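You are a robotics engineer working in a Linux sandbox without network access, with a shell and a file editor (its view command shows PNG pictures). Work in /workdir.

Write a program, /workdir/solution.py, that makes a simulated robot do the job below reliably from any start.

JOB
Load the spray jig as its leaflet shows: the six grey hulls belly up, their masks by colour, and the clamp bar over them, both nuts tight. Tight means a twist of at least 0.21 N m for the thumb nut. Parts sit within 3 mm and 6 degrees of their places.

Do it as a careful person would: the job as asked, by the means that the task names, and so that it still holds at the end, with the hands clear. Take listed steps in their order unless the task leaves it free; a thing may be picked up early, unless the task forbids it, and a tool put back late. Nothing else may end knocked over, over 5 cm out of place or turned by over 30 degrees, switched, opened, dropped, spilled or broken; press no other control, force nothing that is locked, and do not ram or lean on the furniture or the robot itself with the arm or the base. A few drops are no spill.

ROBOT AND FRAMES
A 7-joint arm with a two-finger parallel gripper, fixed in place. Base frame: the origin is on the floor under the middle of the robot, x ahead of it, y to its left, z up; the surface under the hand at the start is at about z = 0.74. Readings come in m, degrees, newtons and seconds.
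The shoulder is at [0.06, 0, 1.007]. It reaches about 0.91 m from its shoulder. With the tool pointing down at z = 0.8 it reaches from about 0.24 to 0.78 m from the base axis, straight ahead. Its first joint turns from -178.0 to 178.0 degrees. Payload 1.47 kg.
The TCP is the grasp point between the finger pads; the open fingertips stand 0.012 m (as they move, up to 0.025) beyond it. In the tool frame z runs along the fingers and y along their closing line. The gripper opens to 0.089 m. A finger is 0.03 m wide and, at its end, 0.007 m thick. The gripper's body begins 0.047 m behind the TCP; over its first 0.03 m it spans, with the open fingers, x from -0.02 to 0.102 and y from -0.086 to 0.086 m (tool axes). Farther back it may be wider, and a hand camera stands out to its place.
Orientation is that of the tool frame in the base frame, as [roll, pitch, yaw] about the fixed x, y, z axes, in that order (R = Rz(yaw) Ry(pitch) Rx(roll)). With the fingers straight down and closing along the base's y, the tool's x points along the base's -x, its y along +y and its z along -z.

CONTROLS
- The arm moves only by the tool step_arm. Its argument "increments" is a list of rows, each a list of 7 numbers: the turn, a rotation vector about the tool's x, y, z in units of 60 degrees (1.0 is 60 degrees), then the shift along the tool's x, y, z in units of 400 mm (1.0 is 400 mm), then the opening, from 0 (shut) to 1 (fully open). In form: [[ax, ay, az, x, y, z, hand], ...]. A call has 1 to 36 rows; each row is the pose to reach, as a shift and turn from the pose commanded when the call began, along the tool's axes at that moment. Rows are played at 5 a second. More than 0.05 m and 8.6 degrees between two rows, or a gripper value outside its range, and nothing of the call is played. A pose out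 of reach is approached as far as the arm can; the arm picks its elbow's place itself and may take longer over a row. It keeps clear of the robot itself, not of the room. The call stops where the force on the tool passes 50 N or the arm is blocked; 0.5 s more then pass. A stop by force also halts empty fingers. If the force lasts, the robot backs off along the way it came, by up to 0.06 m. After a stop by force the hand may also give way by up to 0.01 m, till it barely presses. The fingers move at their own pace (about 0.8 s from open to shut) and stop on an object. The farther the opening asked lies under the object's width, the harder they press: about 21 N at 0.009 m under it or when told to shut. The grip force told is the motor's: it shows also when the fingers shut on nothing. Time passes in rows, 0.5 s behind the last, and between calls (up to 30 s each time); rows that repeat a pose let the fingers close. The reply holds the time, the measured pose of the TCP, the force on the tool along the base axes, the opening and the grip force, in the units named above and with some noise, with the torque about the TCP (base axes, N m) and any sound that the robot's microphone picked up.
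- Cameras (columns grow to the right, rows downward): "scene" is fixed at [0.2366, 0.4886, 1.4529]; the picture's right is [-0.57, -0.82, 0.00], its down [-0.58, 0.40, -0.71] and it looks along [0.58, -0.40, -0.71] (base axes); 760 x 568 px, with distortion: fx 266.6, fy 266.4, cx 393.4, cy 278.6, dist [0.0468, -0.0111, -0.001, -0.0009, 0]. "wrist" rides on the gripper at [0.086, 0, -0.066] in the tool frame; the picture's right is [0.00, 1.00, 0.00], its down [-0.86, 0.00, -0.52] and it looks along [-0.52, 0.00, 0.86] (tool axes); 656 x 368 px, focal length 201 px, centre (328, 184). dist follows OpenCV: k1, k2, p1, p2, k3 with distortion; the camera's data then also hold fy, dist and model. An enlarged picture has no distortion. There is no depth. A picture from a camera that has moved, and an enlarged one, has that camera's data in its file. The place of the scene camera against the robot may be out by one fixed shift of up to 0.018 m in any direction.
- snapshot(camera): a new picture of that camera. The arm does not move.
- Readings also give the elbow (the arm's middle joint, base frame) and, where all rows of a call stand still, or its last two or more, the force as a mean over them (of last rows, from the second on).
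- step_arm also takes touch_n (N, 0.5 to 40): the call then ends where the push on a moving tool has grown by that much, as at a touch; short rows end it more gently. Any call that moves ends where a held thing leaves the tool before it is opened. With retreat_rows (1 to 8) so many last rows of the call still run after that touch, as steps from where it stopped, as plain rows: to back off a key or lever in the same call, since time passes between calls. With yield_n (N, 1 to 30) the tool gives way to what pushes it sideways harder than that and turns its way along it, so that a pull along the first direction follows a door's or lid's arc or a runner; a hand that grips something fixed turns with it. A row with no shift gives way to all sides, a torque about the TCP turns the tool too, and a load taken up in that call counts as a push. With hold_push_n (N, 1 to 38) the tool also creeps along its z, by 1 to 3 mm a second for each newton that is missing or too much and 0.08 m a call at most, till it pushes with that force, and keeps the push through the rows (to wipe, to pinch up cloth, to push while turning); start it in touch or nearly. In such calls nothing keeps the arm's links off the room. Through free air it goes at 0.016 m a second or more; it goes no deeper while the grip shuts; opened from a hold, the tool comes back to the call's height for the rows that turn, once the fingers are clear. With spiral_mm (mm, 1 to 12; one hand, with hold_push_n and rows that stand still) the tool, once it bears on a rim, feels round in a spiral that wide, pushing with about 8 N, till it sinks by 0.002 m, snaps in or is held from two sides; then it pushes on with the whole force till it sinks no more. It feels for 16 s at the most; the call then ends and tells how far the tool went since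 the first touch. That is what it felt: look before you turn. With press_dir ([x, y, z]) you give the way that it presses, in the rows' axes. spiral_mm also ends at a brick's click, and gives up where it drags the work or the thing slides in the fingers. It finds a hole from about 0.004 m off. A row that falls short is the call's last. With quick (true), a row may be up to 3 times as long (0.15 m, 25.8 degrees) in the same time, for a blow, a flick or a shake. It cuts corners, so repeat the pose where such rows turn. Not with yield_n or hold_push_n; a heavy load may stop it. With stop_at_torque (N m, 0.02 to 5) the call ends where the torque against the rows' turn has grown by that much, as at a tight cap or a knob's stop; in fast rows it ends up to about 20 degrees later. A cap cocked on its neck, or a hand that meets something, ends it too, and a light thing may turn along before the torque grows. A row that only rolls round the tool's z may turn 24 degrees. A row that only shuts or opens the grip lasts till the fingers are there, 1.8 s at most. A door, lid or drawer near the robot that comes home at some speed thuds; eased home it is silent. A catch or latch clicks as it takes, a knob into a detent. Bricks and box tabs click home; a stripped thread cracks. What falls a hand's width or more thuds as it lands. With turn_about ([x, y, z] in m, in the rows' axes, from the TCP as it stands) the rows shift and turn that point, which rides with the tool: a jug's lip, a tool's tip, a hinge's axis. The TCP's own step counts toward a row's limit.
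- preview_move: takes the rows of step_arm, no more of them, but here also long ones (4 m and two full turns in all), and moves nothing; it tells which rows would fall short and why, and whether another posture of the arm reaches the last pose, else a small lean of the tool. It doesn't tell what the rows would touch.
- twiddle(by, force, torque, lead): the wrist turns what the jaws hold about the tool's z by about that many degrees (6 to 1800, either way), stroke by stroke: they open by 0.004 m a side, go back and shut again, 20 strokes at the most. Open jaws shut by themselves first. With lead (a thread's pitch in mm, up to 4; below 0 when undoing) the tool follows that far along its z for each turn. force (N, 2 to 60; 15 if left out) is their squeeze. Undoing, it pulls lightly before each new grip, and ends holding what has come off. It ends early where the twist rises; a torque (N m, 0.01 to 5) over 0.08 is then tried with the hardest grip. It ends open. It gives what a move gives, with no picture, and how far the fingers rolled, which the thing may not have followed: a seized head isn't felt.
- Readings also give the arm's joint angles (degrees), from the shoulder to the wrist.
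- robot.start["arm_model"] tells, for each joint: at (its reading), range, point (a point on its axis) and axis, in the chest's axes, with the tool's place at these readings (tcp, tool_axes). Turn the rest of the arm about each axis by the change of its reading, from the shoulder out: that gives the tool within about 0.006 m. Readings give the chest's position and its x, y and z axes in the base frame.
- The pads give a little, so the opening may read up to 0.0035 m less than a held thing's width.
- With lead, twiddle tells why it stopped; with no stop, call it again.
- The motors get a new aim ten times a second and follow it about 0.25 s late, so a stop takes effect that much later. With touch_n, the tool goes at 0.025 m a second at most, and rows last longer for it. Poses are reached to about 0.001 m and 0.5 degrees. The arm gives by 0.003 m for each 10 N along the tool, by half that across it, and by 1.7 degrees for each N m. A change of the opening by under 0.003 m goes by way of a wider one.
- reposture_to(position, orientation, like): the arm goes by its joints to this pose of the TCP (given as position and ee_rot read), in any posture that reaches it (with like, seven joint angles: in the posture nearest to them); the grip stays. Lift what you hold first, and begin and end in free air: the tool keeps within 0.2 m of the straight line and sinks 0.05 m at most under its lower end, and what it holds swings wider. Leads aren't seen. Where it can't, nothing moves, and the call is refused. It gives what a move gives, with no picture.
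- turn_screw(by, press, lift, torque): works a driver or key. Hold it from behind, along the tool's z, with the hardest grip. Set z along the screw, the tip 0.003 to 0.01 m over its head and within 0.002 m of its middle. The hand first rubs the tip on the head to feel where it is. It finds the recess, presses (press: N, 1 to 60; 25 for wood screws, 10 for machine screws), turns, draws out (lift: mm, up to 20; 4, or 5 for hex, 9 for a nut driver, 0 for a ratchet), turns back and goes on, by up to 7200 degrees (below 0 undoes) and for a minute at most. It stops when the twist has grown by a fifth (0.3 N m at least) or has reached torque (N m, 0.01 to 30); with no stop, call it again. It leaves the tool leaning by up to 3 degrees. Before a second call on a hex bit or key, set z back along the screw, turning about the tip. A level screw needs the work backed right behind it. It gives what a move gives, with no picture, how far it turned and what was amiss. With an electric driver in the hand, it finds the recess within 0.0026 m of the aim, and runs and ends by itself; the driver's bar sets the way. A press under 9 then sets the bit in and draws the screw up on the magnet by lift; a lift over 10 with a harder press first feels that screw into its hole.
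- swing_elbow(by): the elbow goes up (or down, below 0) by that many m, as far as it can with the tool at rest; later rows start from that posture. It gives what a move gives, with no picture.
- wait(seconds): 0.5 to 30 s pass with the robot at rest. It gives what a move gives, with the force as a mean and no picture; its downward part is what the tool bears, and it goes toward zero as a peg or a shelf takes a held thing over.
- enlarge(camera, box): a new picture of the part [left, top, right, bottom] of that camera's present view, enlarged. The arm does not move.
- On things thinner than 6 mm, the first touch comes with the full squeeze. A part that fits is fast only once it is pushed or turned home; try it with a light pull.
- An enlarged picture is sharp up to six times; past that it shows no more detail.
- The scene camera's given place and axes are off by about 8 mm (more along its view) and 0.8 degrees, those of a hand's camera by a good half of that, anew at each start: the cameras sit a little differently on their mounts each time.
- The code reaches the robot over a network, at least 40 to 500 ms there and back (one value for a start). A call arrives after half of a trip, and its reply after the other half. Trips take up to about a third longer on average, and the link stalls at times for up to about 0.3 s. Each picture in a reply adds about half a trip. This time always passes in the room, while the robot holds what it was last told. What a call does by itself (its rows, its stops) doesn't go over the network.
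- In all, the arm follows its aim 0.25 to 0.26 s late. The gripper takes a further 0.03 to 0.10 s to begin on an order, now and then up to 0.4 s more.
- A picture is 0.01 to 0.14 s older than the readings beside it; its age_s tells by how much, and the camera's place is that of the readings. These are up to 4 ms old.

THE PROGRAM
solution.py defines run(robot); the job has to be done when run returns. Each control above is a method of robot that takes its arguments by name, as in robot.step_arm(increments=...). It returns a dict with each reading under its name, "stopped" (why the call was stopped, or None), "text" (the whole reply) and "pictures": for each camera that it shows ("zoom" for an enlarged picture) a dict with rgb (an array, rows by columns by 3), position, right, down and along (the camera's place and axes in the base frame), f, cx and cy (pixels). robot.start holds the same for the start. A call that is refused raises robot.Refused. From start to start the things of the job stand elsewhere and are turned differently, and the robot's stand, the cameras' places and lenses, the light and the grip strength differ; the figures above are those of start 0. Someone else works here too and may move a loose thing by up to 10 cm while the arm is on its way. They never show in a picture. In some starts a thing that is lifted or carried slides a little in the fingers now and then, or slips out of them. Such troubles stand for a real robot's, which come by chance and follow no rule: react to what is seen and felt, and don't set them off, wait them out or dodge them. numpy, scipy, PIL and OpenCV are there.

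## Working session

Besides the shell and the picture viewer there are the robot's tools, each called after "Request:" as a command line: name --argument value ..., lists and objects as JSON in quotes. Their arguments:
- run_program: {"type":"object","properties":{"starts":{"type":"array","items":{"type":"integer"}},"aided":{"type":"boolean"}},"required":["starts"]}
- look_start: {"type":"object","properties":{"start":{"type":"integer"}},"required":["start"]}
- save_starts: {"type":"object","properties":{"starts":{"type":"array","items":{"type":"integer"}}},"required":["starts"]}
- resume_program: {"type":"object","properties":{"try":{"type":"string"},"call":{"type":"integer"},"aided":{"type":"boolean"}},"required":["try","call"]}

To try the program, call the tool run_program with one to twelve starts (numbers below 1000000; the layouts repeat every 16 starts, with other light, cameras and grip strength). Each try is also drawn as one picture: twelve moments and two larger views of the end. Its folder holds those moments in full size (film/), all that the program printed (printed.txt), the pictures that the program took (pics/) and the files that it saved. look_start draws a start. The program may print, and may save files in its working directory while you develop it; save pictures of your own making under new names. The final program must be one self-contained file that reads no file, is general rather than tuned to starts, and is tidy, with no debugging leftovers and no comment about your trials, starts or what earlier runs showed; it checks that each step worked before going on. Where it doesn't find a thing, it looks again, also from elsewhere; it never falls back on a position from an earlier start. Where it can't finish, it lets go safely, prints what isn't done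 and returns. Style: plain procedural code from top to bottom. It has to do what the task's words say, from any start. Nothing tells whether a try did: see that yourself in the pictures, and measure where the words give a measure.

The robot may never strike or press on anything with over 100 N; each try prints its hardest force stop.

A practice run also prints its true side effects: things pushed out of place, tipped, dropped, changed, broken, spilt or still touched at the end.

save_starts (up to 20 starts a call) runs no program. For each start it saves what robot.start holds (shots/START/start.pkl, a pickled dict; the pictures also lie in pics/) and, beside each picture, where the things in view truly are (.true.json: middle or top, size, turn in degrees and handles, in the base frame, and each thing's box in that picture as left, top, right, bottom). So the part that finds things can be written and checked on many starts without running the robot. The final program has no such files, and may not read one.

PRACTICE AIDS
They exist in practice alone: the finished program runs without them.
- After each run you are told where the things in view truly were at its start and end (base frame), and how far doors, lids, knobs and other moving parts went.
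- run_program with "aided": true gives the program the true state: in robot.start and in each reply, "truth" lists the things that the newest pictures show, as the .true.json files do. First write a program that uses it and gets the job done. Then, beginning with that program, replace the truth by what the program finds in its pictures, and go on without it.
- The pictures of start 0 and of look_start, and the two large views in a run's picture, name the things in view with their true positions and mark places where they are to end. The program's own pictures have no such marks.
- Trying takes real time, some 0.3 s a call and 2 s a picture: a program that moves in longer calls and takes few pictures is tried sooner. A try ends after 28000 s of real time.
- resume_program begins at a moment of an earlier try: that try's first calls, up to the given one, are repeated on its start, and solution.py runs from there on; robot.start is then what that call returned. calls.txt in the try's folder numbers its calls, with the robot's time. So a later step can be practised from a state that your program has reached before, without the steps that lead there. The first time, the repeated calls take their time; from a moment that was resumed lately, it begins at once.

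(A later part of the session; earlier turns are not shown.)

Request:
run_program --starts '[433,436,437,438,439,440,441,442,443,444,445,446]'

```text
start 433: the program ran to its end; ended at 1486 s after 704 calls; force stops 0; side effects: none; picture: runs/047_start433/film.png
truly, at the start (base frame, m): spray jig middle [0.473, 0.01, 0.775], turned -90.0 degrees; primed hull middle [0.31, 0.326, 0.749], turned -99.0 degrees; primed hull middle [0.386, 0.341, 0.749], turned -105.0 degrees; primed hull middle [0.465, 0.328, 0.749], turned -91.0 degrees; primed hull middle [0.535, 0.329, 0.749], turned -79.0 degrees; primed hull middle [0.607, 0.361, 0.749], turned -84.0 degrees; primed hull middle [0.685, 0.346, 0.749], turned 92.0 degrees; spray mask middle [0.46, -0.325, 0.754], turned 91.0 degrees; spray mask middle [0.299, -0.279, 0.754], turned -91.0 degrees; spray mask middle [0.369, -0.327, 0.754], turned -85.0 degrees; spray mask middle [0.603, -0.304, 0.754], turned -94.0 degrees; spray mask middle [0.674, -0.337, 0.754], turned -90.0 degrees; spray mask middle [0.524, -0.334, 0.754], turned -89.0 degrees; clamp bar middle [0.367, 0.009, 0.758], turned -89.0 degrees; spacer sleeve middle [0.266, -0.025, 0.758], turned -41.0 degrees; thick washer middle [0.313, 0.033, 0.755], turned 91.0 degrees
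truly, at the end (base frame, m): spray jig middle [0.473, 0.01, 0.775], turned -90.0 degrees; primed hull middle [0.473, 0.107, 0.761], turned 0.0 degrees; primed hull middle [0.474, -0.022, 0.761], turned 0.0 degrees; primed hull middle [0.473, -0.15, 0.761], turned 0.0 degrees; primed hull middle [0.472, -0.086, 0.761], turned -1.0 degrees; primed hull middle [0.473, 0.043, 0.761], turned 0.0 degrees; primed hull middle [0.474, 0.171, 0.761], turned 0.0 degrees; spray mask middle [0.473, 0.171, 0.775], turned 180.0 degrees; spray mask middle [0.473, -0.022, 0.775], turned 0.0 degrees; spray mask middle [0.473, -0.149, 0.775], turned 0.0 degrees; spray mask middle [0.473, 0.106, 0.775], turned 0.0 degrees; spray mask middle [0.473, -0.085, 0.775], turned 0.0 degrees; spray mask middle [0.473, 0.043, 0.775], turned 0.0 degrees; clamp bar middle [0.473, 0.011, 0.793], turned -90.0 degrees; spacer sleeve middle [0.473, 0.223, 0.77], turned -41.0 degrees; thumb nut middle [0.473, 0.222, 0.807], turned -157.0 degrees
The jig is loaded and both nuts are tight.

start 436: the program ran to its end; ended at 1444 s after 672 calls; force stops 0; side effects: none; picture: runs/047_start436/film.png
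truly, at the start (base frame, m): spray jig middle [0.433, 0.377, 0.775], turned -45.0 degrees; primed hull middle [0.07, 0.529, 0.749], turned -62.0 degrees; primed hull middle [0.139, 0.573, 0.749], turned -46.0 degrees; primed hull middle [0.191, 0.608, 0.749], turned -44.0 degrees; primed hull middle [0.232, 0.658, 0.749], turned -40.0 degrees; primed hull middle [0.259, 0.737, 0.749], turned -46.0 degrees; primed hull middle [0.317, 0.787, 0.749], turned -64.0 degrees; spray mask middle [0.668, 0.131, 0.754], turned -47.0 degrees; spray mask middle [0.531, 0.047, 0.754], turned -49.0 degrees; spray mask middle [0.612, 0.085, 0.754], turned -42.0 degrees; spray mask middle [0.791, 0.221, 0.754], turned -35.0 degrees; spray mask middle [0.826, 0.292, 0.754], turned -45.0 degrees; spray mask middle [0.722, 0.17, 0.754], turned -47.0 degrees; clamp bar middle [0.356, 0.299, 0.758], turned -45.0 degrees; spacer sleeve middle [0.284, 0.592, 0.758], turned 35.0 degrees; thick washer middle [0.3, 0.279, 0.755], turned 135.0 degrees
truly, at the end (base frame, m): spray jig middle [0.433, 0.377, 0.775], turned -45.0 degrees; primed hull middle [0.41, 0.4, 0.761], turned 45.0 degrees; primed hull middle [0.456, 0.355, 0.761], turned 45.0 degrees; primed hull middle [0.546, 0.264, 0.761], turned 45.0 degrees; primed hull middle [0.502, 0.31, 0.761], turned 45.0 degrees; primed hull middle [0.366, 0.445, 0.761], turned 45.0 degrees; primed hull middle [0.32, 0.491, 0.761], turned 45.0 degrees; spray mask middle [0.321, 0.49, 0.775], turned 45.0 degrees; spray mask middle [0.456, 0.355, 0.775], turned 45.0 degrees; spray mask middle [0.546, 0.264, 0.775], turned 45.0 degrees; spray mask middle [0.366, 0.445, 0.775], turned 45.0 degrees; spray mask middle [0.501, 0.309, 0.775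], turned -135.0 degrees; spray mask middle [0.411, 0.4, 0.775], turned 45.0 degrees; clamp bar middle [0.433, 0.377, 0.793], turned -45.0 degrees; thumb nut middle [0.284, 0.527, 0.807], turned -109.0 degrees; thumb nut middle [0.583, 0.227, 0.807], turned 155.0 degrees
Setback: a hull is not where it was thought to be.
The jig is loaded and both nuts are tight.

start 437: the program ran to its end; ended at 1666 s after 710 calls; force stops 0; side effects: none; picture: runs/047_start437/film.png
truly, at the start (base frame, m): spray jig middle [0.363, 0.377, 0.775], turned -45.0 degrees; primed hull middle [0.002, 0.505, 0.749], turned -42.0 degrees; primed hull middle [0.026, 0.568, 0.749], turned -45.0 degrees; primed hull middle [0.098, 0.581, 0.749], turned -44.0 degrees; primed hull middle [0.179, 0.635, 0.749], turned -21.0 degrees; primed hull middle [0.22, 0.71, 0.749], turned -48.0 degrees; primed hull middle [0.282, 0.75, 0.749], turned -44.0 degrees; spray mask middle [0.598, 0.131, 0.754], turned -47.0 degrees; spray mask middle [0.452, 0.048, 0.754], turned -43.0 degrees; spray mask middle [0.582, 0.011, 0.754], turned -46.0 degrees; spray mask middle [0.687, 0.237, 0.754], turned -41.0 degrees; spray mask middle [0.75, 0.295, 0.754], turned -39.0 degrees; spray mask middle [0.647, 0.18, 0.754], turned -45.0 degrees; clamp bar middle [0.265, 0.309, 0.758], turned -46.0 degrees; spacer sleeve middle [0.059, 0.666, 0.758], turned -43.0 degrees; thick washer middle [0.209, 0.289, 0.755], turned 134.0 degrees
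truly, at the end (base frame, m): spray jig middle [0.363, 0.377, 0.775], turned -45.0 degrees; primed hull middle [0.34, 0.4, 0.761], turned 45.0 degrees; primed hull middle [0.385, 0.355, 0.761], turned 45.0 degrees; primed hull middle [0.476, 0.264, 0.761], turned 45.0 degrees; primed hull middle [0.43, 0.309, 0.761], turned 45.0 degrees; primed hull middle [0.294, 0.444, 0.761], turned 45.0 degrees; primed hull middle [0.251, 0.491, 0.761], turned 45.0 degrees; spray mask middle [0.25, 0.491, 0.775], turned 45.0 degrees; spray mask middle [0.385, 0.355, 0.775], turned 45.0 degrees; spray mask middle [0.476, 0.264, 0.775], turned 45.0 degrees; spray mask middle [0.295, 0.445, 0.775], turned 45.0 degrees; spray mask middle [0.431, 0.309, 0.775], turned 45.0 degrees; spray mask middle [0.34, 0.4, 0.775], turned 45.0 degrees; clamp bar middle [0.363, 0.378, 0.793], turned -45.0 degrees; thumb nut middle [0.213, 0.527, 0.807], turned 74.0 degrees; thumb nut middle [0.512, 0.227, 0.807], turned 65.0 degrees
Setback: the nut cannot be set down as it is held.
Setback: a move was cut short: stopped in row 1: the held thing left the tool; the commanded pose is now the measured one.
The jig is loaded and both nuts are tight.

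start 438: the program ran to its end; ended at 1415 s after 658 calls; force stops 0; side effects: none; picture: runs/047_start438/film.png
truly, at the start (base frame, m): spray jig middle [0.473, -0.04, 0.775], turned -90.0 degrees; primed hull middle [0.304, 0.325, 0.749], turned 58.0 degrees; primed hull middle [0.392, 0.312, 0.749], turned -88.0 degrees; primed hull middle [0.46, 0.296, 0.749], turned -91.0 degrees; primed hull middle [0.532, 0.338, 0.749], turned -94.0 degrees; primed hull middle [0.603, 0.242, 0.749], turned -75.0 degrees; primed hull middle [0.691, 0.302, 0.749], turned -91.0 degrees; spray mask middle [0.465, -0.38, 0.754], turned -92.0 degrees; spray mask middle [0.308, -0.373, 0.754], turned -85.0 degrees; spray mask middle [0.382, -0.359, 0.754], turned -94.0 degrees; spray mask middle [0.607, -0.393, 0.754], turned -89.0 degrees; spray mask middle [0.679, -0.361, 0.754], turned -83.0 degrees; spray mask middle [0.535, -0.38, 0.754], turned -90.0 degrees; clamp bar middle [0.363, -0.04, 0.758], turned -90.0 degrees; spacer sleeve middle [0.322, 0.216, 0.758], turned 130.0 degrees; thick washer middle [0.309, -0.015, 0.755], turned 90.0 degrees
truly, at the end (base frame, m): spray jig middle [0.473, -0.04, 0.775], turned -90.0 degrees; primed hull middle [0.474, -0.008, 0.761], turned 0.0 degrees; primed hull middle [0.474, -0.072, 0.761], turned 0.0 degrees; primed hull middle [0.473, -0.2, 0.761], turned 0.0 degrees; primed hull middle [0.473, -0.136, 0.761], turned 0.0 degrees; primed hull middle [0.473, 0.056, 0.761], turned 0.0 degrees; primed hull middle [0.473, 0.12, 0.761], turned 0.0 degrees; spray mask middle [0.473, 0.12, 0.775], turned 0.0 degrees; spray mask middle [0.473, -0.072, 0.775], turned 0.0 degrees; spray mask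 middle [0.473, -0.2, 0.775], turned 0.0 degrees; spray mask middle [0.473, 0.056, 0.775], turned 0.0 degrees; spray mask middle [0.473, -0.136, 0.775], turned 0.0 degrees; spray mask middle [0.473, -0.008, 0.775], turned 0.0 degrees; clamp bar middle [0.472, -0.04, 0.793], turned -90.0 degrees; spacer sleeve middle [0.473, 0.172, 0.77], turned 99.0 degrees; spacer sleeve middle [0.472, -0.252, 0.77], turned 176.0 degrees
Setback: a hull is not where it was thought to be.
The jig is loaded and both nuts are tight.

start 439: the program ran to its end; ended at 1701 s after 727 calls; force stops 0; side effects: none; picture: runs/047_start439/film.png
truly, at the start (base frame, m): spray jig middle [0.469, 0.342, 0.775], turned -45.0 degrees; primed hull middle [0.151, 0.413, 0.749], turned 160.0 degrees; primed hull middle [0.158, 0.527, 0.749], turned 145.0 degrees; primed hull middle [0.251, 0.545, 0.749], turned -52.0 degrees; primed hull middle [0.292, 0.611, 0.749], turned -38.0 degrees; primed hull middle [0.301, 0.695, 0.749], turned -44.0 degrees; primed hull middle [0.383, 0.734, 0.749], turned -77.0 degrees; spray mask middle [0.73, 0.064, 0.754], turned 134.0 degrees; spray mask middle [0.597, -0.026, 0.754], turned -43.0 degrees; spray mask middle [0.645, 0.038, 0.754], turned -47.0 degrees; spray mask middle [0.798, 0.197, 0.754], turned -40.0 degrees; spray mask middle [0.86, 0.25, 0.754], turned -37.0 degrees; spray mask middle [0.742, 0.148, 0.754], turned -47.0 degrees; clamp bar middle [0.391, 0.264, 0.758], turned -45.0 degrees; spacer sleeve middle [0.212, 0.444, 0.758], turned -153.0 degrees; thick washer middle [0.335, 0.243, 0.755], turned 135.0 degrees
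truly, at the end (base frame, m): spray jig middle [0.468, 0.341, 0.775], turned -45.0 degrees; primed hull middle [0.446, 0.363, 0.761], turned 45.0 degrees; primed hull middle [0.491, 0.319, 0.761], turned 45.0 degrees; primed hull middle [0.582, 0.228, 0.761], turned 45.0 degrees; primed hull middle [0.536, 0.272, 0.761], turned 45.0 degrees; primed hull middle [0.4, 0.408, 0.761], turned 45.0 degrees; primed hull middle [0.354, 0.454, 0.761], turned 45.0 degrees; spray mask middle [0.355, 0.454, 0.775], turned -135.0 degrees; spray mask middle [0.49, 0.318, 0.775], turned 45.0 degrees; spray mask middle [0.582, 0.228, 0.775], turned 45.0 degrees; spray mask middle [0.401, 0.409, 0.775], turned 45.0 degrees; spray mask middle [0.536, 0.273, 0.775], turned 45.0 degrees; spray mask middle [0.446, 0.363, 0.775], turned 45.0 degrees; clamp bar middle [0.468, 0.342, 0.793], turned -45.0 degrees; thumb nut middle [0.319, 0.491, 0.807], turned -77.0 degrees; thumb nut middle [0.618, 0.191, 0.807], turned -146.0 degrees
Setback: a mask is not where it was thought to be.
Setback: something is in the way of the hand.
The jig is loaded and both nuts are tight.

start 440: the program ran to its end; ended at 1464 s after 673 calls; force stops 0; side effects: none; picture: runs/047_start440/film.png
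truly, at the start (base frame, m): spray jig middle [0.423, -0.14, 0.775], turned -90.0 degrees; primed hull middle [0.266, 0.229, 0.749], turned -101.0 degrees; primed hull middle [0.343, 0.16, 0.749], turned -76.0 degrees; primed hull middle [0.418, 0.196, 0.749], turned -89.0 degrees; primed hull middle [0.489, 0.198, 0.749], turned -83.0 degrees; primed hull middle [0.555, 0.212, 0.749], turned -92.0 degrees; primed hull middle [0.622, 0.179, 0.749], turned -94.0 degrees; spray mask middle [0.415, -0.48, 0.754], turned -92.0 degrees; spray mask middle [0.263, -0.499, 0.754], turned -83.0 degrees; spray mask middle [0.342, -0.483, 0.754], turned -82.0 degrees; spray mask middle [0.56, -0.438, 0.754], turned -93.0 degrees; spray mask middle [0.639, -0.502, 0.754], turned -88.0 degrees; spray mask middle [0.489, -0.471, 0.754], turned -93.0 degrees; clamp bar middle [0.313, -0.14, 0.758], turned -90.0 degrees; spacer sleeve middle [0.265, 0.107, 0.758], turned -96.0 degrees; thick washer middle [0.259, -0.115, 0.755], turned 90.0 degrees
truly, at the end (base frame, m): spray jig middle [0.423, -0.14, 0.775], turned -90.0 degrees; primed hull middle [0.423, -0.044, 0.761], turned 0.0 degrees; primed hull middle [0.423, -0.172, 0.761], turned 0.0 degrees; primed hull middle [0.423, -0.3, 0.761], turned 0.0 degrees; primed hull middle [0.423, -0.236, 0.761], turned 0.0 degrees; primed hull middle [0.423, -0.108, 0.761], turned 0.0 degrees; primed hull middle [0.423, 0.02, 0.761], turned 0.0 degrees; spray mask middle [0.423, 0.02, 0.775], turned 0.0 degrees; spray mask middle [0.422, -0.172, 0.775], turned 0.0 degrees; spray mask middle [0.422, -0.3, 0.775], turned 0.0 degrees; spray mask middle [0.422, -0.044, 0.775], turned 0.0 degrees; spray mask middle [0.422, -0.236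, 0.775], turned -180.0 degrees; spray mask middle [0.422, -0.108, 0.775], turned 0.0 degrees; clamp bar middle [0.422, -0.141, 0.793], turned -90.0 degrees; spacer sleeve middle [0.423, 0.072, 0.77], turned -96.0 degrees; spacer sleeve middle [0.422, -0.352, 0.77], turned 91.0 degrees
The jig is loaded and both nuts are tight.

start 441: the program ran to its end; ended at 1605 s after 705 calls; force stops 0; side effects: none; picture: runs/047_start441/film.png
truly, at the start (base frame, m): spray jig middle [0.363, 0.377, 0.775], turned -45.0 degrees; primed hull middle [-0.022, 0.52, 0.749], turned -37.0 degrees; primed hull middle [0.091, 0.534, 0.749], turned -55.0 degrees; primed hull middle [0.151, 0.583, 0.749], turned -43.0 degrees; primed hull middle [0.173, 0.66, 0.749], turned -43.0 degrees; primed hull middle [0.206, 0.729, 0.749], turned -47.0 degrees; primed hull middle [0.275, 0.757, 0.749], turned -49.0 degrees; spray mask middle [0.608, 0.121, 0.754], turned -46.0 degrees; spray mask middle [0.49, 0.019, 0.754], turned 130.0 degrees; spray mask middle [0.614, 0.017, 0.754], turned 137.0 degrees; spray mask middle [0.696, 0.242, 0.754], turned -41.0 degrees; spray mask middle [0.802, 0.238, 0.754], turned -41.0 degrees; spray mask middle [0.639, 0.191, 0.754], turned -38.0 degrees; clamp bar middle [0.279, 0.296, 0.758], turned -44.0 degrees; spacer sleeve middle [0.071, 0.431, 0.758], turned -19.0 degrees; thick washer middle [0.223, 0.274, 0.755], turned 136.0 degrees
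truly, at the end (base frame, m): spray jig middle [0.363, 0.377, 0.775], turned -45.0 degrees; primed hull middle [0.34, 0.399, 0.761], turned 45.0 degrees; primed hull middle [0.386, 0.355, 0.761], turned 45.0 degrees; primed hull middle [0.475, 0.264, 0.761], turned 45.0 degrees; primed hull middle [0.431, 0.309, 0.761], turned 45.0 degrees; primed hull middle [0.295, 0.444, 0.761], turned 45.0 degrees; primed hull middle [0.251, 0.491, 0.761], turned 45.0 degrees; spray mask middle [0.25, 0.49, 0.775], turned 45.0 degrees; spray mask middle [0.386, 0.354, 0.775], turned -135.0 degrees; spray mask middle [0.476, 0.263, 0.775], turned -135.0 degrees; spray mask middle [0.295, 0.445, 0.775], turned 45.0 degrees; spray mask middle [0.43, 0.309, 0.775], turned -135.0 degrees; spray mask middle [0.341, 0.399, 0.775], turned 45.0 degrees; clamp bar middle [0.362, 0.377, 0.793], turned -45.0 degrees; thumb nut middle [0.213, 0.527, 0.807], turned 114.0 degrees; thumb nut middle [0.512, 0.226, 0.807], turned -92.0 degrees
Setback: a move was cut short: stopped in row 7: the held thing left the tool; the commanded pose is now the measured one.
Setback: a move was cut short: stopped in row 1: the held thing left the tool; the commanded pose is now the measured one.
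The jig is loaded and both nuts are tight.

start 442: the program ran to its end; ended at 1471 s after 715 calls; force stops 0; side effects: none; picture: runs/047_start442/film.png
truly, at the start (base frame, m): spray jig middle [0.363, 0.377, 0.775], turned -45.0 degrees; primed hull middle [0.027, 0.451, 0.749], turned 124.0 degrees; primed hull middle [0.033, 0.566, 0.749], turned -30.0 degrees; primed hull middle [0.133, 0.584, 0.749], turned -28.0 degrees; primed hull middle [0.194, 0.64, 0.749], turned -47.0 degrees; primed hull middle [0.219, 0.707, 0.749], turned -46.0 degrees; primed hull middle [0.296, 0.745, 0.749], turned -32.0 degrees; spray mask middle [0.598, 0.131, 0.754], turned -47.0 degrees; spray mask middle [0.477, 0.02, 0.754], turned -46.0 degrees; spray mask middle [0.525, 0.082, 0.754], turned -47.0 degrees; spray mask middle [0.69, 0.239, 0.754], turned -48.0 degrees; spray mask middle [0.739, 0.299, 0.754], turned -46.0 degrees; spray mask middle [0.655, 0.179, 0.754], turned -47.0 degrees; clamp bar middle [0.278, 0.315, 0.758], turned -46.0 degrees; spacer sleeve middle [0.068, 0.484, 0.758], turned -58.0 degrees; thick washer middle [0.222, 0.295, 0.755], turned 134.0 degrees
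truly, at the end (base frame, m): spray jig middle [0.362, 0.377, 0.775], turned -45.0 degrees; primed hull middle [0.34, 0.4, 0.761], turned 45.0 degrees; primed hull middle [0.384, 0.354, 0.761], turned 45.0 degrees; primed hull middle [0.475, 0.264, 0.761], turned 45.0 degrees; primed hull middle [0.43, 0.309, 0.761], turned 45.0 degrees; primed hull middle [0.294, 0.445, 0.761], turned 45.0 degrees; primed hull middle [0.249, 0.49, 0.761], turned 45.0 degrees; spray mask middle [0.249, 0.49, 0.775], turned 45.0 degrees; spray mask middle [0.385, 0.355, 0.775], turned 45.0 degrees; spray mask middle [0.475, 0.263, 0.775], turned 45.0 degrees; spray mask middle [0.294, 0.445, 0.775], turned 45.0 degrees; spray mask middle [0.43, 0.309, 0.775], turned 45.0 degrees; spray mask middle [0.339, 0.399, 0.775], turned 45.0 degrees; clamp bar middle [0.362, 0.376, 0.793], turned -45.0 degrees; spacer sleeve middle [0.212, 0.527, 0.77], turned -86.0 degrees; spacer sleeve middle [0.511, 0.227, 0.77], turned 35.0 degrees
Setback: the fingers did not close on the mask as planned.
The jig is loaded and both nuts are tight.

start 443: the program ran to its end; ended at 1928 s after 738 calls; force stops 0; side effects: none; picture: runs/047_start443/film.png
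truly, at the start (base frame, m): spray jig middle [0.423, -0.09, 0.775], turned -90.0 degrees; primed hull middle [0.252, 0.272, 0.749], turned 58.0 degrees; primed hull middle [0.332, 0.259, 0.749], turned -90.0 degrees; primed hull middle [0.402, 0.289, 0.749], turned -87.0 degrees; primed hull middle [0.468, 0.257, 0.749], turned -92.0 degrees; primed hull middle [0.56, 0.229, 0.749], turned -93.0 degrees; primed hull middle [0.64, 0.217, 0.749], turned -94.0 degrees; spray mask middle [0.417, -0.413, 0.754], turned -90.0 degrees; spray mask middle [0.271, -0.461, 0.754], turned -82.0 degrees; spray mask middle [0.345, -0.43, 0.754], turned -88.0 degrees; spray mask middle [0.528, -0.358, 0.754], turned 176.0 degrees; spray mask middle [0.625, -0.47, 0.754], turned -98.0 degrees; spray mask middle [0.546, -0.469, 0.754], turned 84.0 degrees; clamp bar middle [0.319, -0.117, 0.758], turned -90.0 degrees; spacer sleeve middle [0.428, 0.178, 0.758], turned 149.0 degrees; thick washer middle [0.265, -0.092, 0.755], turned 90.0 degrees
truly, at the end (base frame, m): spray jig middle [0.422, -0.09, 0.775], turned -90.0 degrees; primed hull middle [0.422, 0.006, 0.761], turned 0.0 degrees; primed hull middle [0.422, -0.122, 0.761], turned 0.0 degrees; primed hull middle [0.422, -0.25, 0.761], turned 0.0 degrees; primed hull middle [0.423, -0.186, 0.761], turned 0.0 degrees; primed hull middle [0.421, -0.058, 0.761], turned 0.0 degrees; primed hull middle [0.423, 0.07, 0.761], turned 0.0 degrees; spray mask middle [0.423, 0.07, 0.775], turned 0.0 degrees; spray mask middle [0.422, -0.122, 0.775], turned 0.0 degrees; spray mask middle [0.423, -0.058, 0.775], turned 0.0 degrees; spray mask middle [0.423, 0.006, 0.775], turned 0.0 degrees; spray mask middle [0.422, -0.186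, 0.775], turned 0.0 degrees; spray mask middle [0.423, -0.25, 0.775], turned 0.0 degrees; clamp bar middle [0.423, -0.09, 0.793], turned -90.0 degrees; spacer sleeve middle [0.423, 0.122, 0.77], turned 162.0 degrees; thumb nut middle [0.423, 0.122, 0.807], turned -24.0 degrees
Setback: a move was cut short: stopped in row 11: the held thing left the tool; the commanded pose is now the measured one.
The jig is loaded and both nuts are tight.

start 444: the program ran to its end; ended at 1734 s after 724 calls; force stops 0; side effects: none; picture: runs/047_start444/film.png
truly, at the start (base frame, m): spray jig middle [0.363, 0.377, 0.775], turned -45.0 degrees; primed hull middle [0.068, 0.487, 0.749], turned 54.0 degrees; primed hull middle [0.011, 0.56, 0.749], turned 74.0 degrees; primed hull middle [0.133, 0.588, 0.749], turned -36.0 degrees; primed hull middle [0.155, 0.676, 0.749], turned -50.0 degrees; primed hull middle [0.236, 0.687, 0.749], turned -40.0 degrees; primed hull middle [0.276, 0.759, 0.749], turned -52.0 degrees; spray mask middle [0.614, 0.122, 0.754], turned -48.0 degrees; spray mask middle [0.499, 0.032, 0.754], turned -44.0 degrees; spray mask middle [0.55, 0.086, 0.754], turned -41.0 degrees; spray mask middle [0.719, 0.222, 0.754], turned -50.0 degrees; spray mask middle [0.763, 0.289, 0.754], turned -45.0 degrees; spray mask middle [0.647, 0.18, 0.754], turned -45.0 degrees; clamp bar middle [0.285, 0.299, 0.758], turned -45.0 degrees; spacer sleeve middle [0.14, 0.313, 0.758], turned -41.0 degrees; thick washer middle [0.229, 0.279, 0.755], turned 135.0 degrees
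truly, at the end (base frame, m): spray jig middle [0.363, 0.377, 0.775], turned -45.0 degrees; primed hull middle [0.34, 0.4, 0.761], turned 45.0 degrees; primed hull middle [0.385, 0.354, 0.761], turned 45.0 degrees; primed hull middle [0.476, 0.263, 0.761], turned 45.0 degrees; primed hull middle [0.431, 0.309, 0.761], turned 45.0 degrees; primed hull middle [0.295, 0.444, 0.761], turned 45.0 degrees; primed hull middle [0.25, 0.49, 0.761], turned 45.0 degrees; spray mask middle [0.25, 0.49, 0.775], turned 45.0 degrees; spray mask middle [0.385, 0.354, 0.775], turned 45.0 degrees; spray mask middle [0.476, 0.263, 0.775], turned 45.0 degrees; spray mask middle [0.295, 0.444, 0.775], turned 45.0 degrees; spray mask middle [0.43, 0.308, 0.775], turned 45.0 degrees; spray mask middle [0.34, 0.399, 0.775], turned 45.0 degrees; clamp bar middle [0.362, 0.376, 0.793], turned -45.0 degrees; spacer sleeve middle [0.213, 0.526, 0.77], turned -40.0 degrees; spacer sleeve middle [0.512, 0.226, 0.77], turned -77.0 degrees
Setback: a move was cut short: stopped in row 9: the held thing left the tool; the commanded pose is now the measured one.
Setback: a move was cut short: stopped in row 1: the held thing left the tool; the commanded pose is now the measured one.
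The jig is loaded and both nuts are tight.

start 445: the program ran to its end; ended at 1475 s after 679 calls; force stops 0; side effects: none; picture: runs/047_start445/film.png
truly, at the start (base frame, m): spray jig middle [0.423, -0.04, 0.775], turned -90.0 degrees; primed hull middle [0.254, 0.318, 0.749], turned -115.0 degrees; primed hull middle [0.34, 0.336, 0.749], turned -94.0 degrees; primed hull middle [0.42, 0.33, 0.749], turned -83.0 degrees; primed hull middle [0.491, 0.319, 0.749], turned -83.0 degrees; primed hull middle [0.56, 0.282, 0.749], turned -93.0 degrees; primed hull middle [0.635, 0.348, 0.749], turned 72.0 degrees; spray mask middle [0.405, -0.444, 0.754], turned -82.0 degrees; spray mask middle [0.237, -0.361, 0.754], turned 90.0 degrees; spray mask middle [0.313, -0.373, 0.754], turned 103.0 degrees; spray mask middle [0.561, -0.379, 0.754], turned -90.0 degrees; spray mask middle [0.634, -0.337, 0.754], turned 96.0 degrees; spray mask middle [0.495, -0.356, 0.754], turned -94.0 degrees; clamp bar middle [0.312, -0.035, 0.758], turned -88.0 degrees; spacer sleeve middle [0.265, 0.153, 0.764], turned -167.0 degrees; thick washer middle [0.257, -0.012, 0.755], turned 92.0 degrees
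truly, at the end (base frame, m): spray jig middle [0.422, -0.04, 0.775], turned -90.0 degrees; primed hull middle [0.422, 0.056, 0.761], turned 0.0 degrees; primed hull middle [0.422, -0.072, 0.761], turned 0.0 degrees; primed hull middle [0.422, -0.199, 0.761], turned 0.0 degrees; primed hull middle [0.423, -0.136, 0.761], turned 0.0 degrees; primed hull middle [0.423, -0.007, 0.761], turned 0.0 degrees; primed hull middle [0.421, 0.12, 0.761], turned 0.0 degrees; spray mask middle [0.422, 0.12, 0.775], turned 0.0 degrees; spray mask middle [0.423, -0.071, 0.775], turned -180.0 degrees; spray mask middle [0.423, -0.2, 0.775], turned 180.0 degrees; spray mask middle [0.423, 0.057, 0.775], turned 0.0 degrees; spray mask middle [0.422, -0.135, 0.775], turned 180.0 degrees; spray mask middle [0.422, -0.007, 0.775], turned 0.0 degrees; clamp bar middle [0.422, -0.04, 0.793], turned -90.0 degrees; spacer sleeve middle [0.422, 0.172, 0.77], turned 178.0 degrees; spacer sleeve middle [0.422, -0.252, 0.77], turned -32.0 degrees
Setback: the fingers did not close on the mask as planned.
The jig is loaded and both nuts are tight.

start 446: the program ran to its end; ended at 1694 s after 662 calls; force stops 0; side effects: none; picture: runs/047_start446/film.png
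truly, at the start (base frame, m): spray jig middle [0.469, 0.271, 0.775], turned -45.0 degrees; primed hull middle [0.131, 0.409, 0.749], turned -49.0 degrees; primed hull middle [0.19, 0.445, 0.749], turned -44.0 degrees; primed hull middle [0.24, 0.496, 0.749], turned -40.0 degrees; primed hull middle [0.29, 0.54, 0.749], turned -37.0 degrees; primed hull middle [0.338, 0.585, 0.749], turned -45.0 degrees; primed hull middle [0.378, 0.66, 0.749], turned -31.0 degrees; spray mask middle [0.703, 0.023, 0.754], turned -48.0 degrees; spray mask middle [0.608, -0.106, 0.754], turned -39.0 degrees; spray mask middle [0.635, -0.017, 0.754], turned -52.0 degrees; spray mask middle [0.803, 0.124, 0.754], turned -46.0 degrees; spray mask middle [0.853, 0.176, 0.754], turned 136.0 degrees; spray mask middle [0.74, 0.086, 0.754], turned -44.0 degrees; clamp bar middle [0.391, 0.193, 0.758], turned -45.0 degrees; spacer sleeve middle [0.108, 0.341, 0.758], turned -52.0 degrees; thick washer middle [0.335, 0.173, 0.755], turned 135.0 degrees
truly, at the end (base frame, m): spray jig middle [0.469, 0.27, 0.775], turned -45.0 degrees; primed hull middle [0.401, 0.338, 0.761], turned 45.0 degrees; primed hull middle [0.491, 0.248, 0.761], turned 45.0 degrees; primed hull middle [0.58, 0.156, 0.761], turned 45.0 degrees; primed hull middle [0.536, 0.203, 0.761], turned 45.0 degrees; primed hull middle [0.445, 0.291, 0.761], turned 45.0 degrees; primed hull middle [0.356, 0.383, 0.761], turned 45.0 degrees; spray mask middle [0.356, 0.384, 0.775], turned 45.0 degrees; spray mask middle [0.492, 0.248, 0.775], turned 45.0 degrees; spray mask middle [0.582, 0.157, 0.775], turned 45.0 degrees; spray mask middle [0.401, 0.338, 0.775], turned -135.0 degrees; spray mask middle [0.536, 0.202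, 0.775], turned 45.0 degrees; spray mask middle [0.446, 0.293, 0.775], turned 45.0 degrees; clamp bar middle [0.469, 0.269, 0.793], turned -45.0 degrees; thumb nut middle [0.319, 0.42, 0.807], turned 87.0 degrees; thumb nut middle [0.618, 0.12, 0.807], turned -20.0 degrees
Setback: a move was cut short: stopped in row 1: the held thing left the tool; the commanded pose is now the measured one.
The jig is loaded and both nuts are tight.
```

```bash
cd /workdir; python dev/ends.py 047; grep -c "left the tool" runs/047_start*/printed.txt; ls runs/047_start436 runs/047_start436/film; cat dev/ends.py; cat dev/pp.py
```

```text
runs/047_start433/printed.txt:0
runs/047_start436/printed.txt:0
runs/047_start437/printed.txt:1
runs/047_start438/printed.txt:0
runs/047_start439/printed.txt:0
runs/047_start440/printed.txt:0
runs/047_start441/printed.txt:2
runs/047_start442/printed.txt:0
runs/047_start443/printed.txt:1
runs/047_start444/printed.txt:2
runs/047_start445/printed.txt:0
runs/047_start446/printed.txt:1
runs/047_start436:
calls.txt
film
film.png
pics
printed.txt
solution.py

runs/047_start436/film:
00_0s.png
01_41s.png
02_95s.png
03_145s.png
04_237s.png
05_328s.png
06_512s.png
07_709s.png
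08_930s.png
09_1099s.png
10_1290s.png
11_1444s.png
import sys,glob,cv2,numpy as np
run=sys.argv[1]; ims=[]
for d in sorted(glob.glob(f'/workdir/runs/{run}_start*')):
    im=cv2.imread(d+'/film.png')[625:865,720:1200].copy()
    cv2.putText(im,d[-3:],(3,16),0,.6,(0,0,255),2); ims.append(im)
while len(ims)%3: ims.append(ims[0]*0)
cv2.imwrite('/workdir/v1.png',np.vstack([np.hstack(ims[i:i+3]) for i in range(0,len(ims),3)]))
# pp.py cols scale run:idx,idx (negative indices into the sorted pictures)
exec(open('/workdir/dev/h.py').read())
ims=[]
for a in sys.argv[3:]:
    run,ns=a.split(':'); fs=sorted(glob.glob(f'/workdir/runs/{run}/pics/*.png'))
    for n in ns.split(','):
        f=fs[int(n)]; im=cv2.resize(cv2.imread(f)[...,::-1],None,fx=float(sys.argv[2]),fy=float(sys.argv[2]),interpolation=cv2.INTER_AREA).copy()
        cv2.putText(im,run[-3:]+' '+n+' '+os.path.basename(f)[:3],(3,14),0,.5,(255,255,0),1); ims.append(im)
show(tile(ims,int(sys.argv[1])))
```

View /workdir/v1.png

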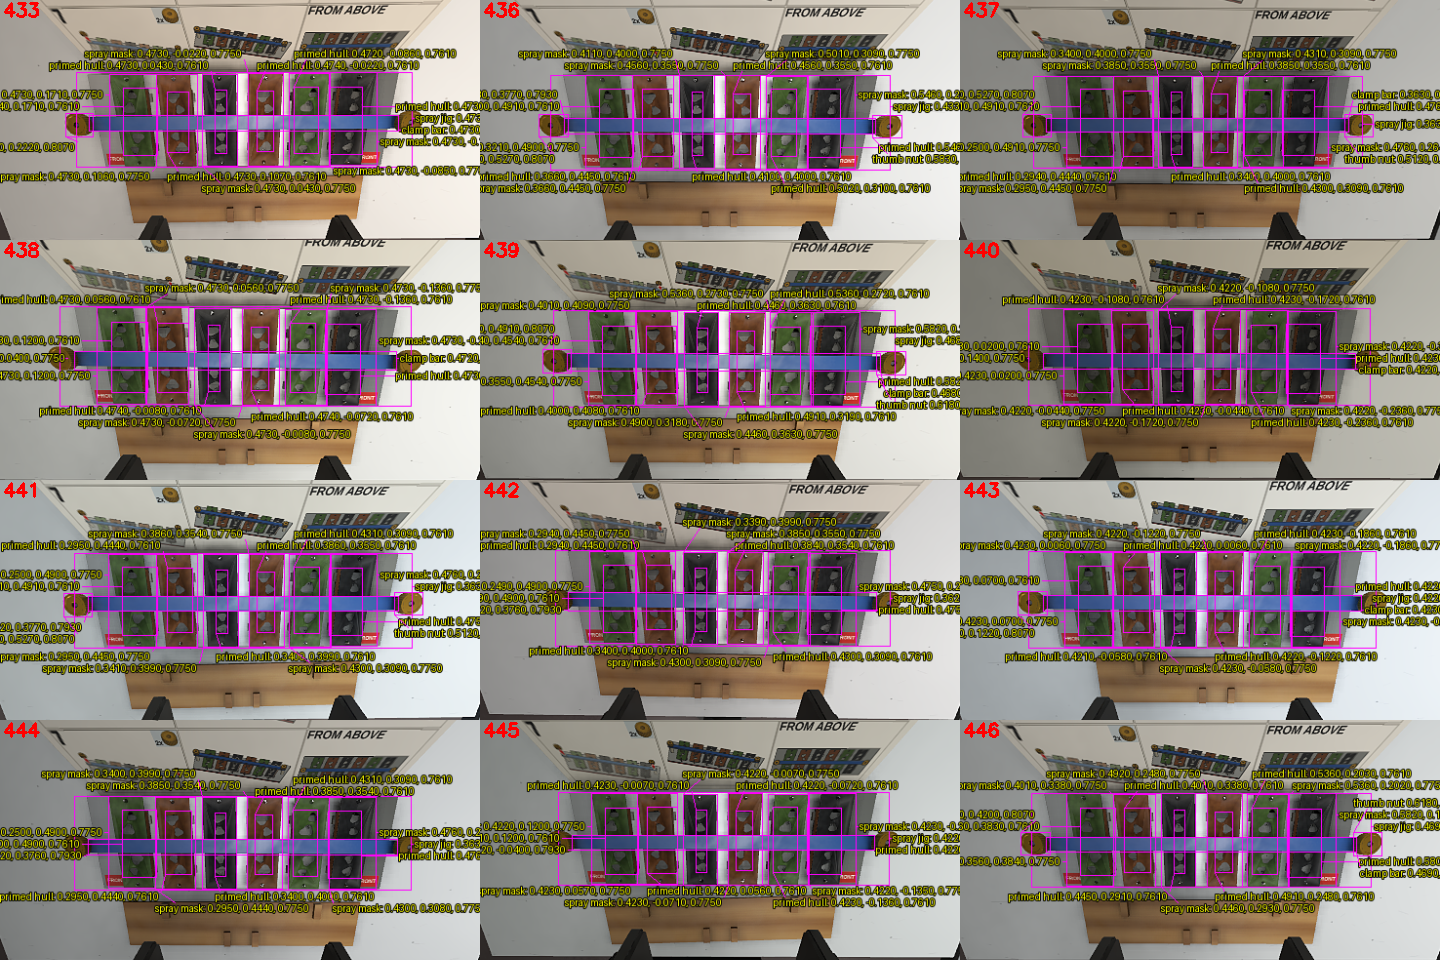

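```bash
cd /workdir; python dev/pp.py 6 0.38 $(for k in 433 436 437 438 439 440 441 442 443 444 445 446; do echo 047_start$k:-3,-2,-1; done); head -c 600 runs/047_start436/calls.txt; echo; tail -30 runs/047_start436/calls.txt | cut -c1-260; grep -n "def tighten" -A60 solution.py
```

```text
1 1.6 s step_arm
2 7.0 s reposture_to
3 7.1 s enlarge
4 8.5 s step_arm
5 10.0 s reposture_to
6 10.1 s enlarge
7 15.4 s step_arm
8 16.2 s step_arm
9 16.3 s enlarge
10 16.4 s enlarge
11 21.0 s step_arm
12 21.8 s step_arm
13 21.9 s enlarge
14 28.4 s step_arm
15 29.1 s step_arm
16 29.2 s enlarge
17 33.7 s step_arm
18 34.5 s step_arm
19 34.6 s enlarge
20 41.1 s step_arm
21 41.9 s step_arm
22 42.0 s enlarge
23 48.1 s step_arm
24 49.0 s step_arm
25 49.1 s enlarge
26 52.2 s step_arm
27 53.0 s step_arm
28 53.0 s enlarge
29 60.7 s step_arm
30 61.5 s step_arm
31 61.6 s enlarge
32 68.8 s step_arm
33 69.6 
643 1327.4 s step_arm
644 1328.9 s step_arm
645 1329.7 s step_arm
646 1337.5 s step_arm
647 1345.3 s step_arm
648 1352.7 s step_arm
649 1353.7 s step_arm
650 1353.9 s enlarge
651 1357.3 s step_arm
652 1358.2 s step_arm
653 1359.7 s step_arm
654 1360.7 s step_arm
655 1368.5 s step_arm
656 1376.3 s step_arm
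657 1383.7 s step_arm
658 1384.7 s step_arm
659 1384.7 s enlarge
660 1388.0 s step_arm
661 1388.9 s step_arm
662 1389.7 s step_arm
663 1390.5 s step_arm
664 1392.0 s step_arm
665 1436.8 s twiddle
666 1438.1 s step_arm
667 1438.2 s enlarge
668 1439.5 s step_arm
669 1443.3 s step_arm
670 1444.1 s step_arm
671 1444.2 s enlarge
672 1444.3 s enlarge
```

View /workdir/v.png

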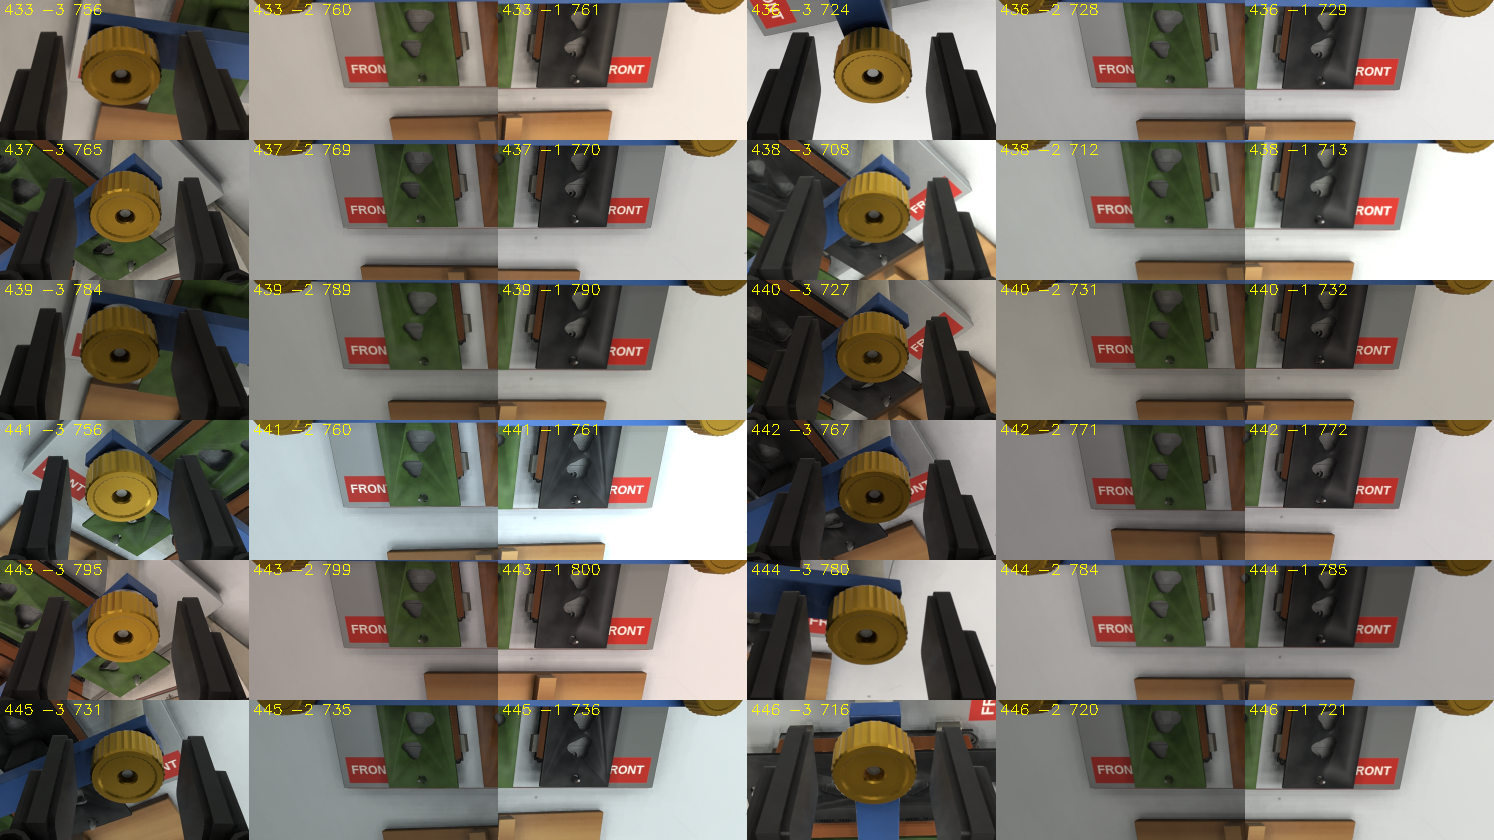

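```bash
cd /workdir; cmp solution.py runs/047_start446/solution.py && echo "same file as tried"; grep -n "twiddle" solution.py; grep -n -i -E "truth|debug|trial|open\(|imwrite|pickle|savez|np\.save|np\.load|sleep|TODO|start [0-9]|earlier run|hook" solution.py; grep -n "^import\|^from" solution.py; grep -n "print(" solution.py; sed -n '/^def test_twist\|^def .*tight/,/^def [a-z_]*(/p' solution.py | head -90; sed -n '/^def run(/,$p' solution.py
```

```text
same file as tried
1412:    stopped = note(robot.twiddle(by=1080, force=15, torque=torque, lead=1))['stopped']
6:from functools import lru_cache, partial
7:from itertools import permutations, product
9:import cv2
10:import numpy as np
11:from scipy.optimize import least_squares
12:from scipy.spatial.transform import Rotation
1525:            print(f'Setback: {trouble}.')
1547:        print(f'Stopped: {trouble}.')
1550:        print('Not done: nothing has been loaded.')
1553:        print('Not done: ' + ', '.join(missing + ['a nut not tight'] * len(slack_nuts())) + '.')
1555:        print('The jig is loaded and both nuts are tight.')
def run(robot):
    state.update(from_base=np.eye(4), jig=np.eye(4), mount=CAMERA_MOUNT, offsets=[], white=np.float32([180, 180, 180]),
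                 focal=robot.start['pictures']['wrist']['f'], opening=FULL_OPENING, held=None, board=None, parts=[], seats=[], doubts=[], setbacks=[])
    note(robot.start)
    state['aim'] = state['tool']
    try:
        find_jig(robot)
        if not measure_jig(robot) and not measure_jig(robot):
            raise Trouble('the labels of the jig could not be measured')
        state['seats'] = read_leaflet(robot)
        survey(robot)
        load_jig(robot)
    except (Trouble, robot.Refused) as trouble:
        print(f'Stopped: {trouble}.')
        let_go(robot)
    if not state['seats']:
        print('Not done: nothing has been loaded.')
    elif step_due():
        missing = [f'{len(free_seats(kind))} x {kind} not in place' for kind in STEPS if free_seats(kind)]
        print('Not done: ' + ', '.join(missing + ['a nut not tight'] * len(slack_nuts())) + '.')
    else:
        print('The jig is loaded and both nuts are tight.')
```

```bash
cd /workdir; for k in 437 439 441 442 443 444 445 446; do echo "== $k"; cat runs/047_start$k/printed.txt; done; grep -c twiddle runs/047_start*/calls.txt
```

```text
== 437
Setback: the nut cannot be set down as it is held.
Setback: a move was cut short: stopped in row 1: the held thing left the tool; the commanded pose is now the measured one.
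The jig is loaded and both nuts are tight.
== 439
Setback: a mask is not where it was thought to be.
Setback: something is in the way of the hand.
The jig is loaded and both nuts are tight.
== 441
Setback: a move was cut short: stopped in row 7: the held thing left the tool; the commanded pose is now the measured one.
Setback: a move was cut short: stopped in row 1: the held thing left the tool; the commanded pose is now the measured one.
The jig is loaded and both nuts are tight.
== 442
Setback: the fingers did not close on the mask as planned.
The jig is loaded and both nuts are tight.
== 443
Setback: a move was cut short: stopped in row 11: the held thing left the tool; the commanded pose is now the measured one.
The jig is loaded and both nuts are tight.
== 444
Setback: a move was cut short: stopped in row 9: the held thing left the tool; the commanded pose is now the measured one.
Setback: a move was cut short: stopped in row 1: the held thing left the tool; the commanded pose is now the measured one.
The jig is loaded and both nuts are tight.
== 445
Setback: the fingers did not close on the mask as planned.
The jig is loaded and both nuts are tight.
== 446
Setback: a move was cut short: stopped in row 1: the held thing left the tool; the commanded pose is now the measured one.
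The jig is loaded and both nuts are tight.
runs/047_start433/calls.txt:2
runs/047_start436/calls.txt:2
runs/047_start437/calls.txt:2
runs/047_start438/calls.txt:3
runs/047_start439/calls.txt:3
runs/047_start440/calls.txt:2
runs/047_start441/calls.txt:3
runs/047_start442/calls.txt:3
runs/047_start443/calls.txt:5
runs/047_start444/calls.txt:4
runs/047_start445/calls.txt:3
runs/047_start446/calls.txt:3
```

```bash
cd /workdir; sed -n 1335,1470p solution.py; grep -n -E "TWIST|TORQUE" solution.py | head -20
```

```text
def release(robot):
    part, state['held'] = state['held'], None
    part.update(pose=state['tool'] @ part['grip'], measured=False)
    set_fingers(robot, part['width'] + RELEASE)
    play(robot, [raised(state['aim'], 0.012)])
    move(robot, raised(state['aim'], HOVER - 0.012), step=0.02)


def note_seat(part):
    """Counts a part as in place if it has been measured there. A nut need only sit on its stud."""
    for seat in free_seats(part['kind']):
        at = inverse(state['jig'] @ seat['pose']) @ part['pose']
        turn = 0 if is_round(part['kind']) else abs(wrap(heading(at))) if part['kind'] == 'hull' else abs(wrap(2 * heading(at))) / 2
        off = np.linalg.norm(at[:3, 3] * [1, 1, 0.2 if part['kind'] == 'nut' else 1])
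        if matches(seat, part) and off < 0.0025 and turn < 4 and lean(at) < (10 if is_round(part['kind']) else 4):
            part['seat'] = seat


def put_in_place(robot):
    part = state['held']
    seat = seat_for(part)
    insert(robot, seat)
    if part['kind'] == 'nut':
        stroke(robot)
    release(robot)
    part['pose'] = min(poses_in(seat), key=lambda at: difference(at, part['pose'])[1])
    look_at(robot, part, 0.005)
    note_seat(part)


def set_aside(robot):
    part = state['held']
    part['aside'] = True
    goal = lower(robot, free_spots(part), 0.005, False)
    release(robot)
    if part['kind'] == 'nut' and lean(goal) < 60:
        part['pose'] = pose(*middle_of(part)[:2], TABLE)


def drag(robot, part, plan):
    """Presses lightly on a part with the shut fingers and draws it nearer."""
    travel(robot, raised(plan['tool'], 0.02), 0.0)
    if not feel(robot, raised(plan['tool'], -0.01), 3):
        raise Trouble(f'the fingers did not meet the {part["kind"]}')
    start = state['aim']
    end = raised(plan['end'], (start - plan['tool'])[2, 3])
    if not play(robot, line(start, end, 0.012), hold_push_n=4, press_dir=(start[:3, :3].T @ -UP).tolist()):
        part.update(pose=pose(*plan['pull']) @ part['pose'], measured=False)
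    state['aim'] = state['tool']
    move(robot, raised(state['aim'], HOVER))


# ---------------------------------------------------------------- the nuts

def roll(robot, angle, step=22, **options):
    """Turns the hand about its own axis till the last joint is at that angle."""
    turn = angle - posture(state['aim'])[2]
    count = int(abs(turn) / step) + 1
    return play(robot, [state['aim'] @ pose(yaw=turn * row / count) for row in range(1, count + 1)], **options)


def stroke(robot):
    """Turns the nut in the fingers clockwise as far as the wrist goes, with a light push that makes the thread take."""
    roll(robot, HALF_STROKE, hold_push_n=3, stop_at_torque=0.12)
    state['aim'] = state['tool']


def hard_stroke(robot):
    """A slow stroke with the hardest grip, under which a seated nut yields little by little. Returns whether it resisted."""
    set_fingers(robot, 0)
    roll(robot, HALF_STROKE, step=2.5)
    return state['reply']['torque'][2] > 0.07


def twist_test(robot, torque):
    """Tightens the nut further. Returns whether the wrist felt that much twist."""
    stopped = note(robot.twiddle(by=1080, force=15, torque=torque, lead=1))['stopped']
    state['aim'] = state['tool']
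    return 'rose to the torque' in (stopped or '')


def nut_height(robot, nut):
    """How far a nut on its stud is from its seat."""
    seat = state['jig'] @ nut['seat']['pose']
    nut['pose'] = raised(seat, 0.003)
    nut['pose'], support = search(photograph(robot, body_points(nut), 0.008), nut, seat, (0.001, 0.001, 0.005, 0, 0, 0))
    if support < KINDS['nut']['least']:
        nut['seat'] = None
        raise Trouble('a nut is no longer on its stud')
    return (nut['pose'] - seat)[2, 3]


def screw_down(robot, nut):
    """Runs a nut down its stud in light strokes, tightens it in hard ones, and goes on till the wrist feels the twist."""
    x, y, z = apply(state['jig'], nut['seat']['pose'][:3, 3])
    start = hand_pose(x, y, z + 0.003 + fingertip(NUT), bearing((x, y)) + HALF_STROKE)
    opening, twists, resisted, reached = NUT + 0.012, list(TWISTS), 0, False
    move(robot, raised(state['aim'], max(0, start[2, 3] + HOVER - state['aim'][2, 3])))
    travel(robot, raised(start, 0.02), opening)
    for _ in range(36):
        height = nut_height(robot, nut)
        nut['tight'] = reached and height < 0.0015
        if nut['tight'] or not twists:
            break
        roll(robot, -HALF_STROKE)
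        settle(robot, raised(start, height))
        set_fingers(robot, NUT - 0.004)
        if height >= 0.0015:
            stroke(robot)
        elif resisted < HARD_STROKES:
            resisted += hard_stroke(robot)
        else:
            reached = twist_test(robot, twists.pop(0))
        set_fingers(robot, opening)
    move(robot, raised(state['aim'], HOVER))
    if not nut['tight']:
        raise Trouble('a nut would not get tight')


# ---------------------------------------------------------------- the job

def slack_nuts():
    return [part for part in state['parts'] if part['kind'] == 'nut' and part['seat'] is not None and not part.get('tight')]


def step_due():
    """The first of the leaflet's steps that is not finished, or None."""
    return next((kind for kind in STEPS if free_seats(kind)), 'nut' if slack_nuts() else None)


def advance(robot, kind):
    """Deals with one part: puts it in place, or makes that possible."""
    if kind == 'nut' and slack_nuts():
        screw_down(robot, slack_nuts()[0])
        return
58:HALF_STROKE, HARD_STROKES, TWISTS = 132, 5, (0.29, 0.28, 0.27, 0.26, 0.25, 0.24, 0.23, 0.23)
1432:    opening, twists, resisted, reached = NUT + 0.012, list(TWISTS), 0, False
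```

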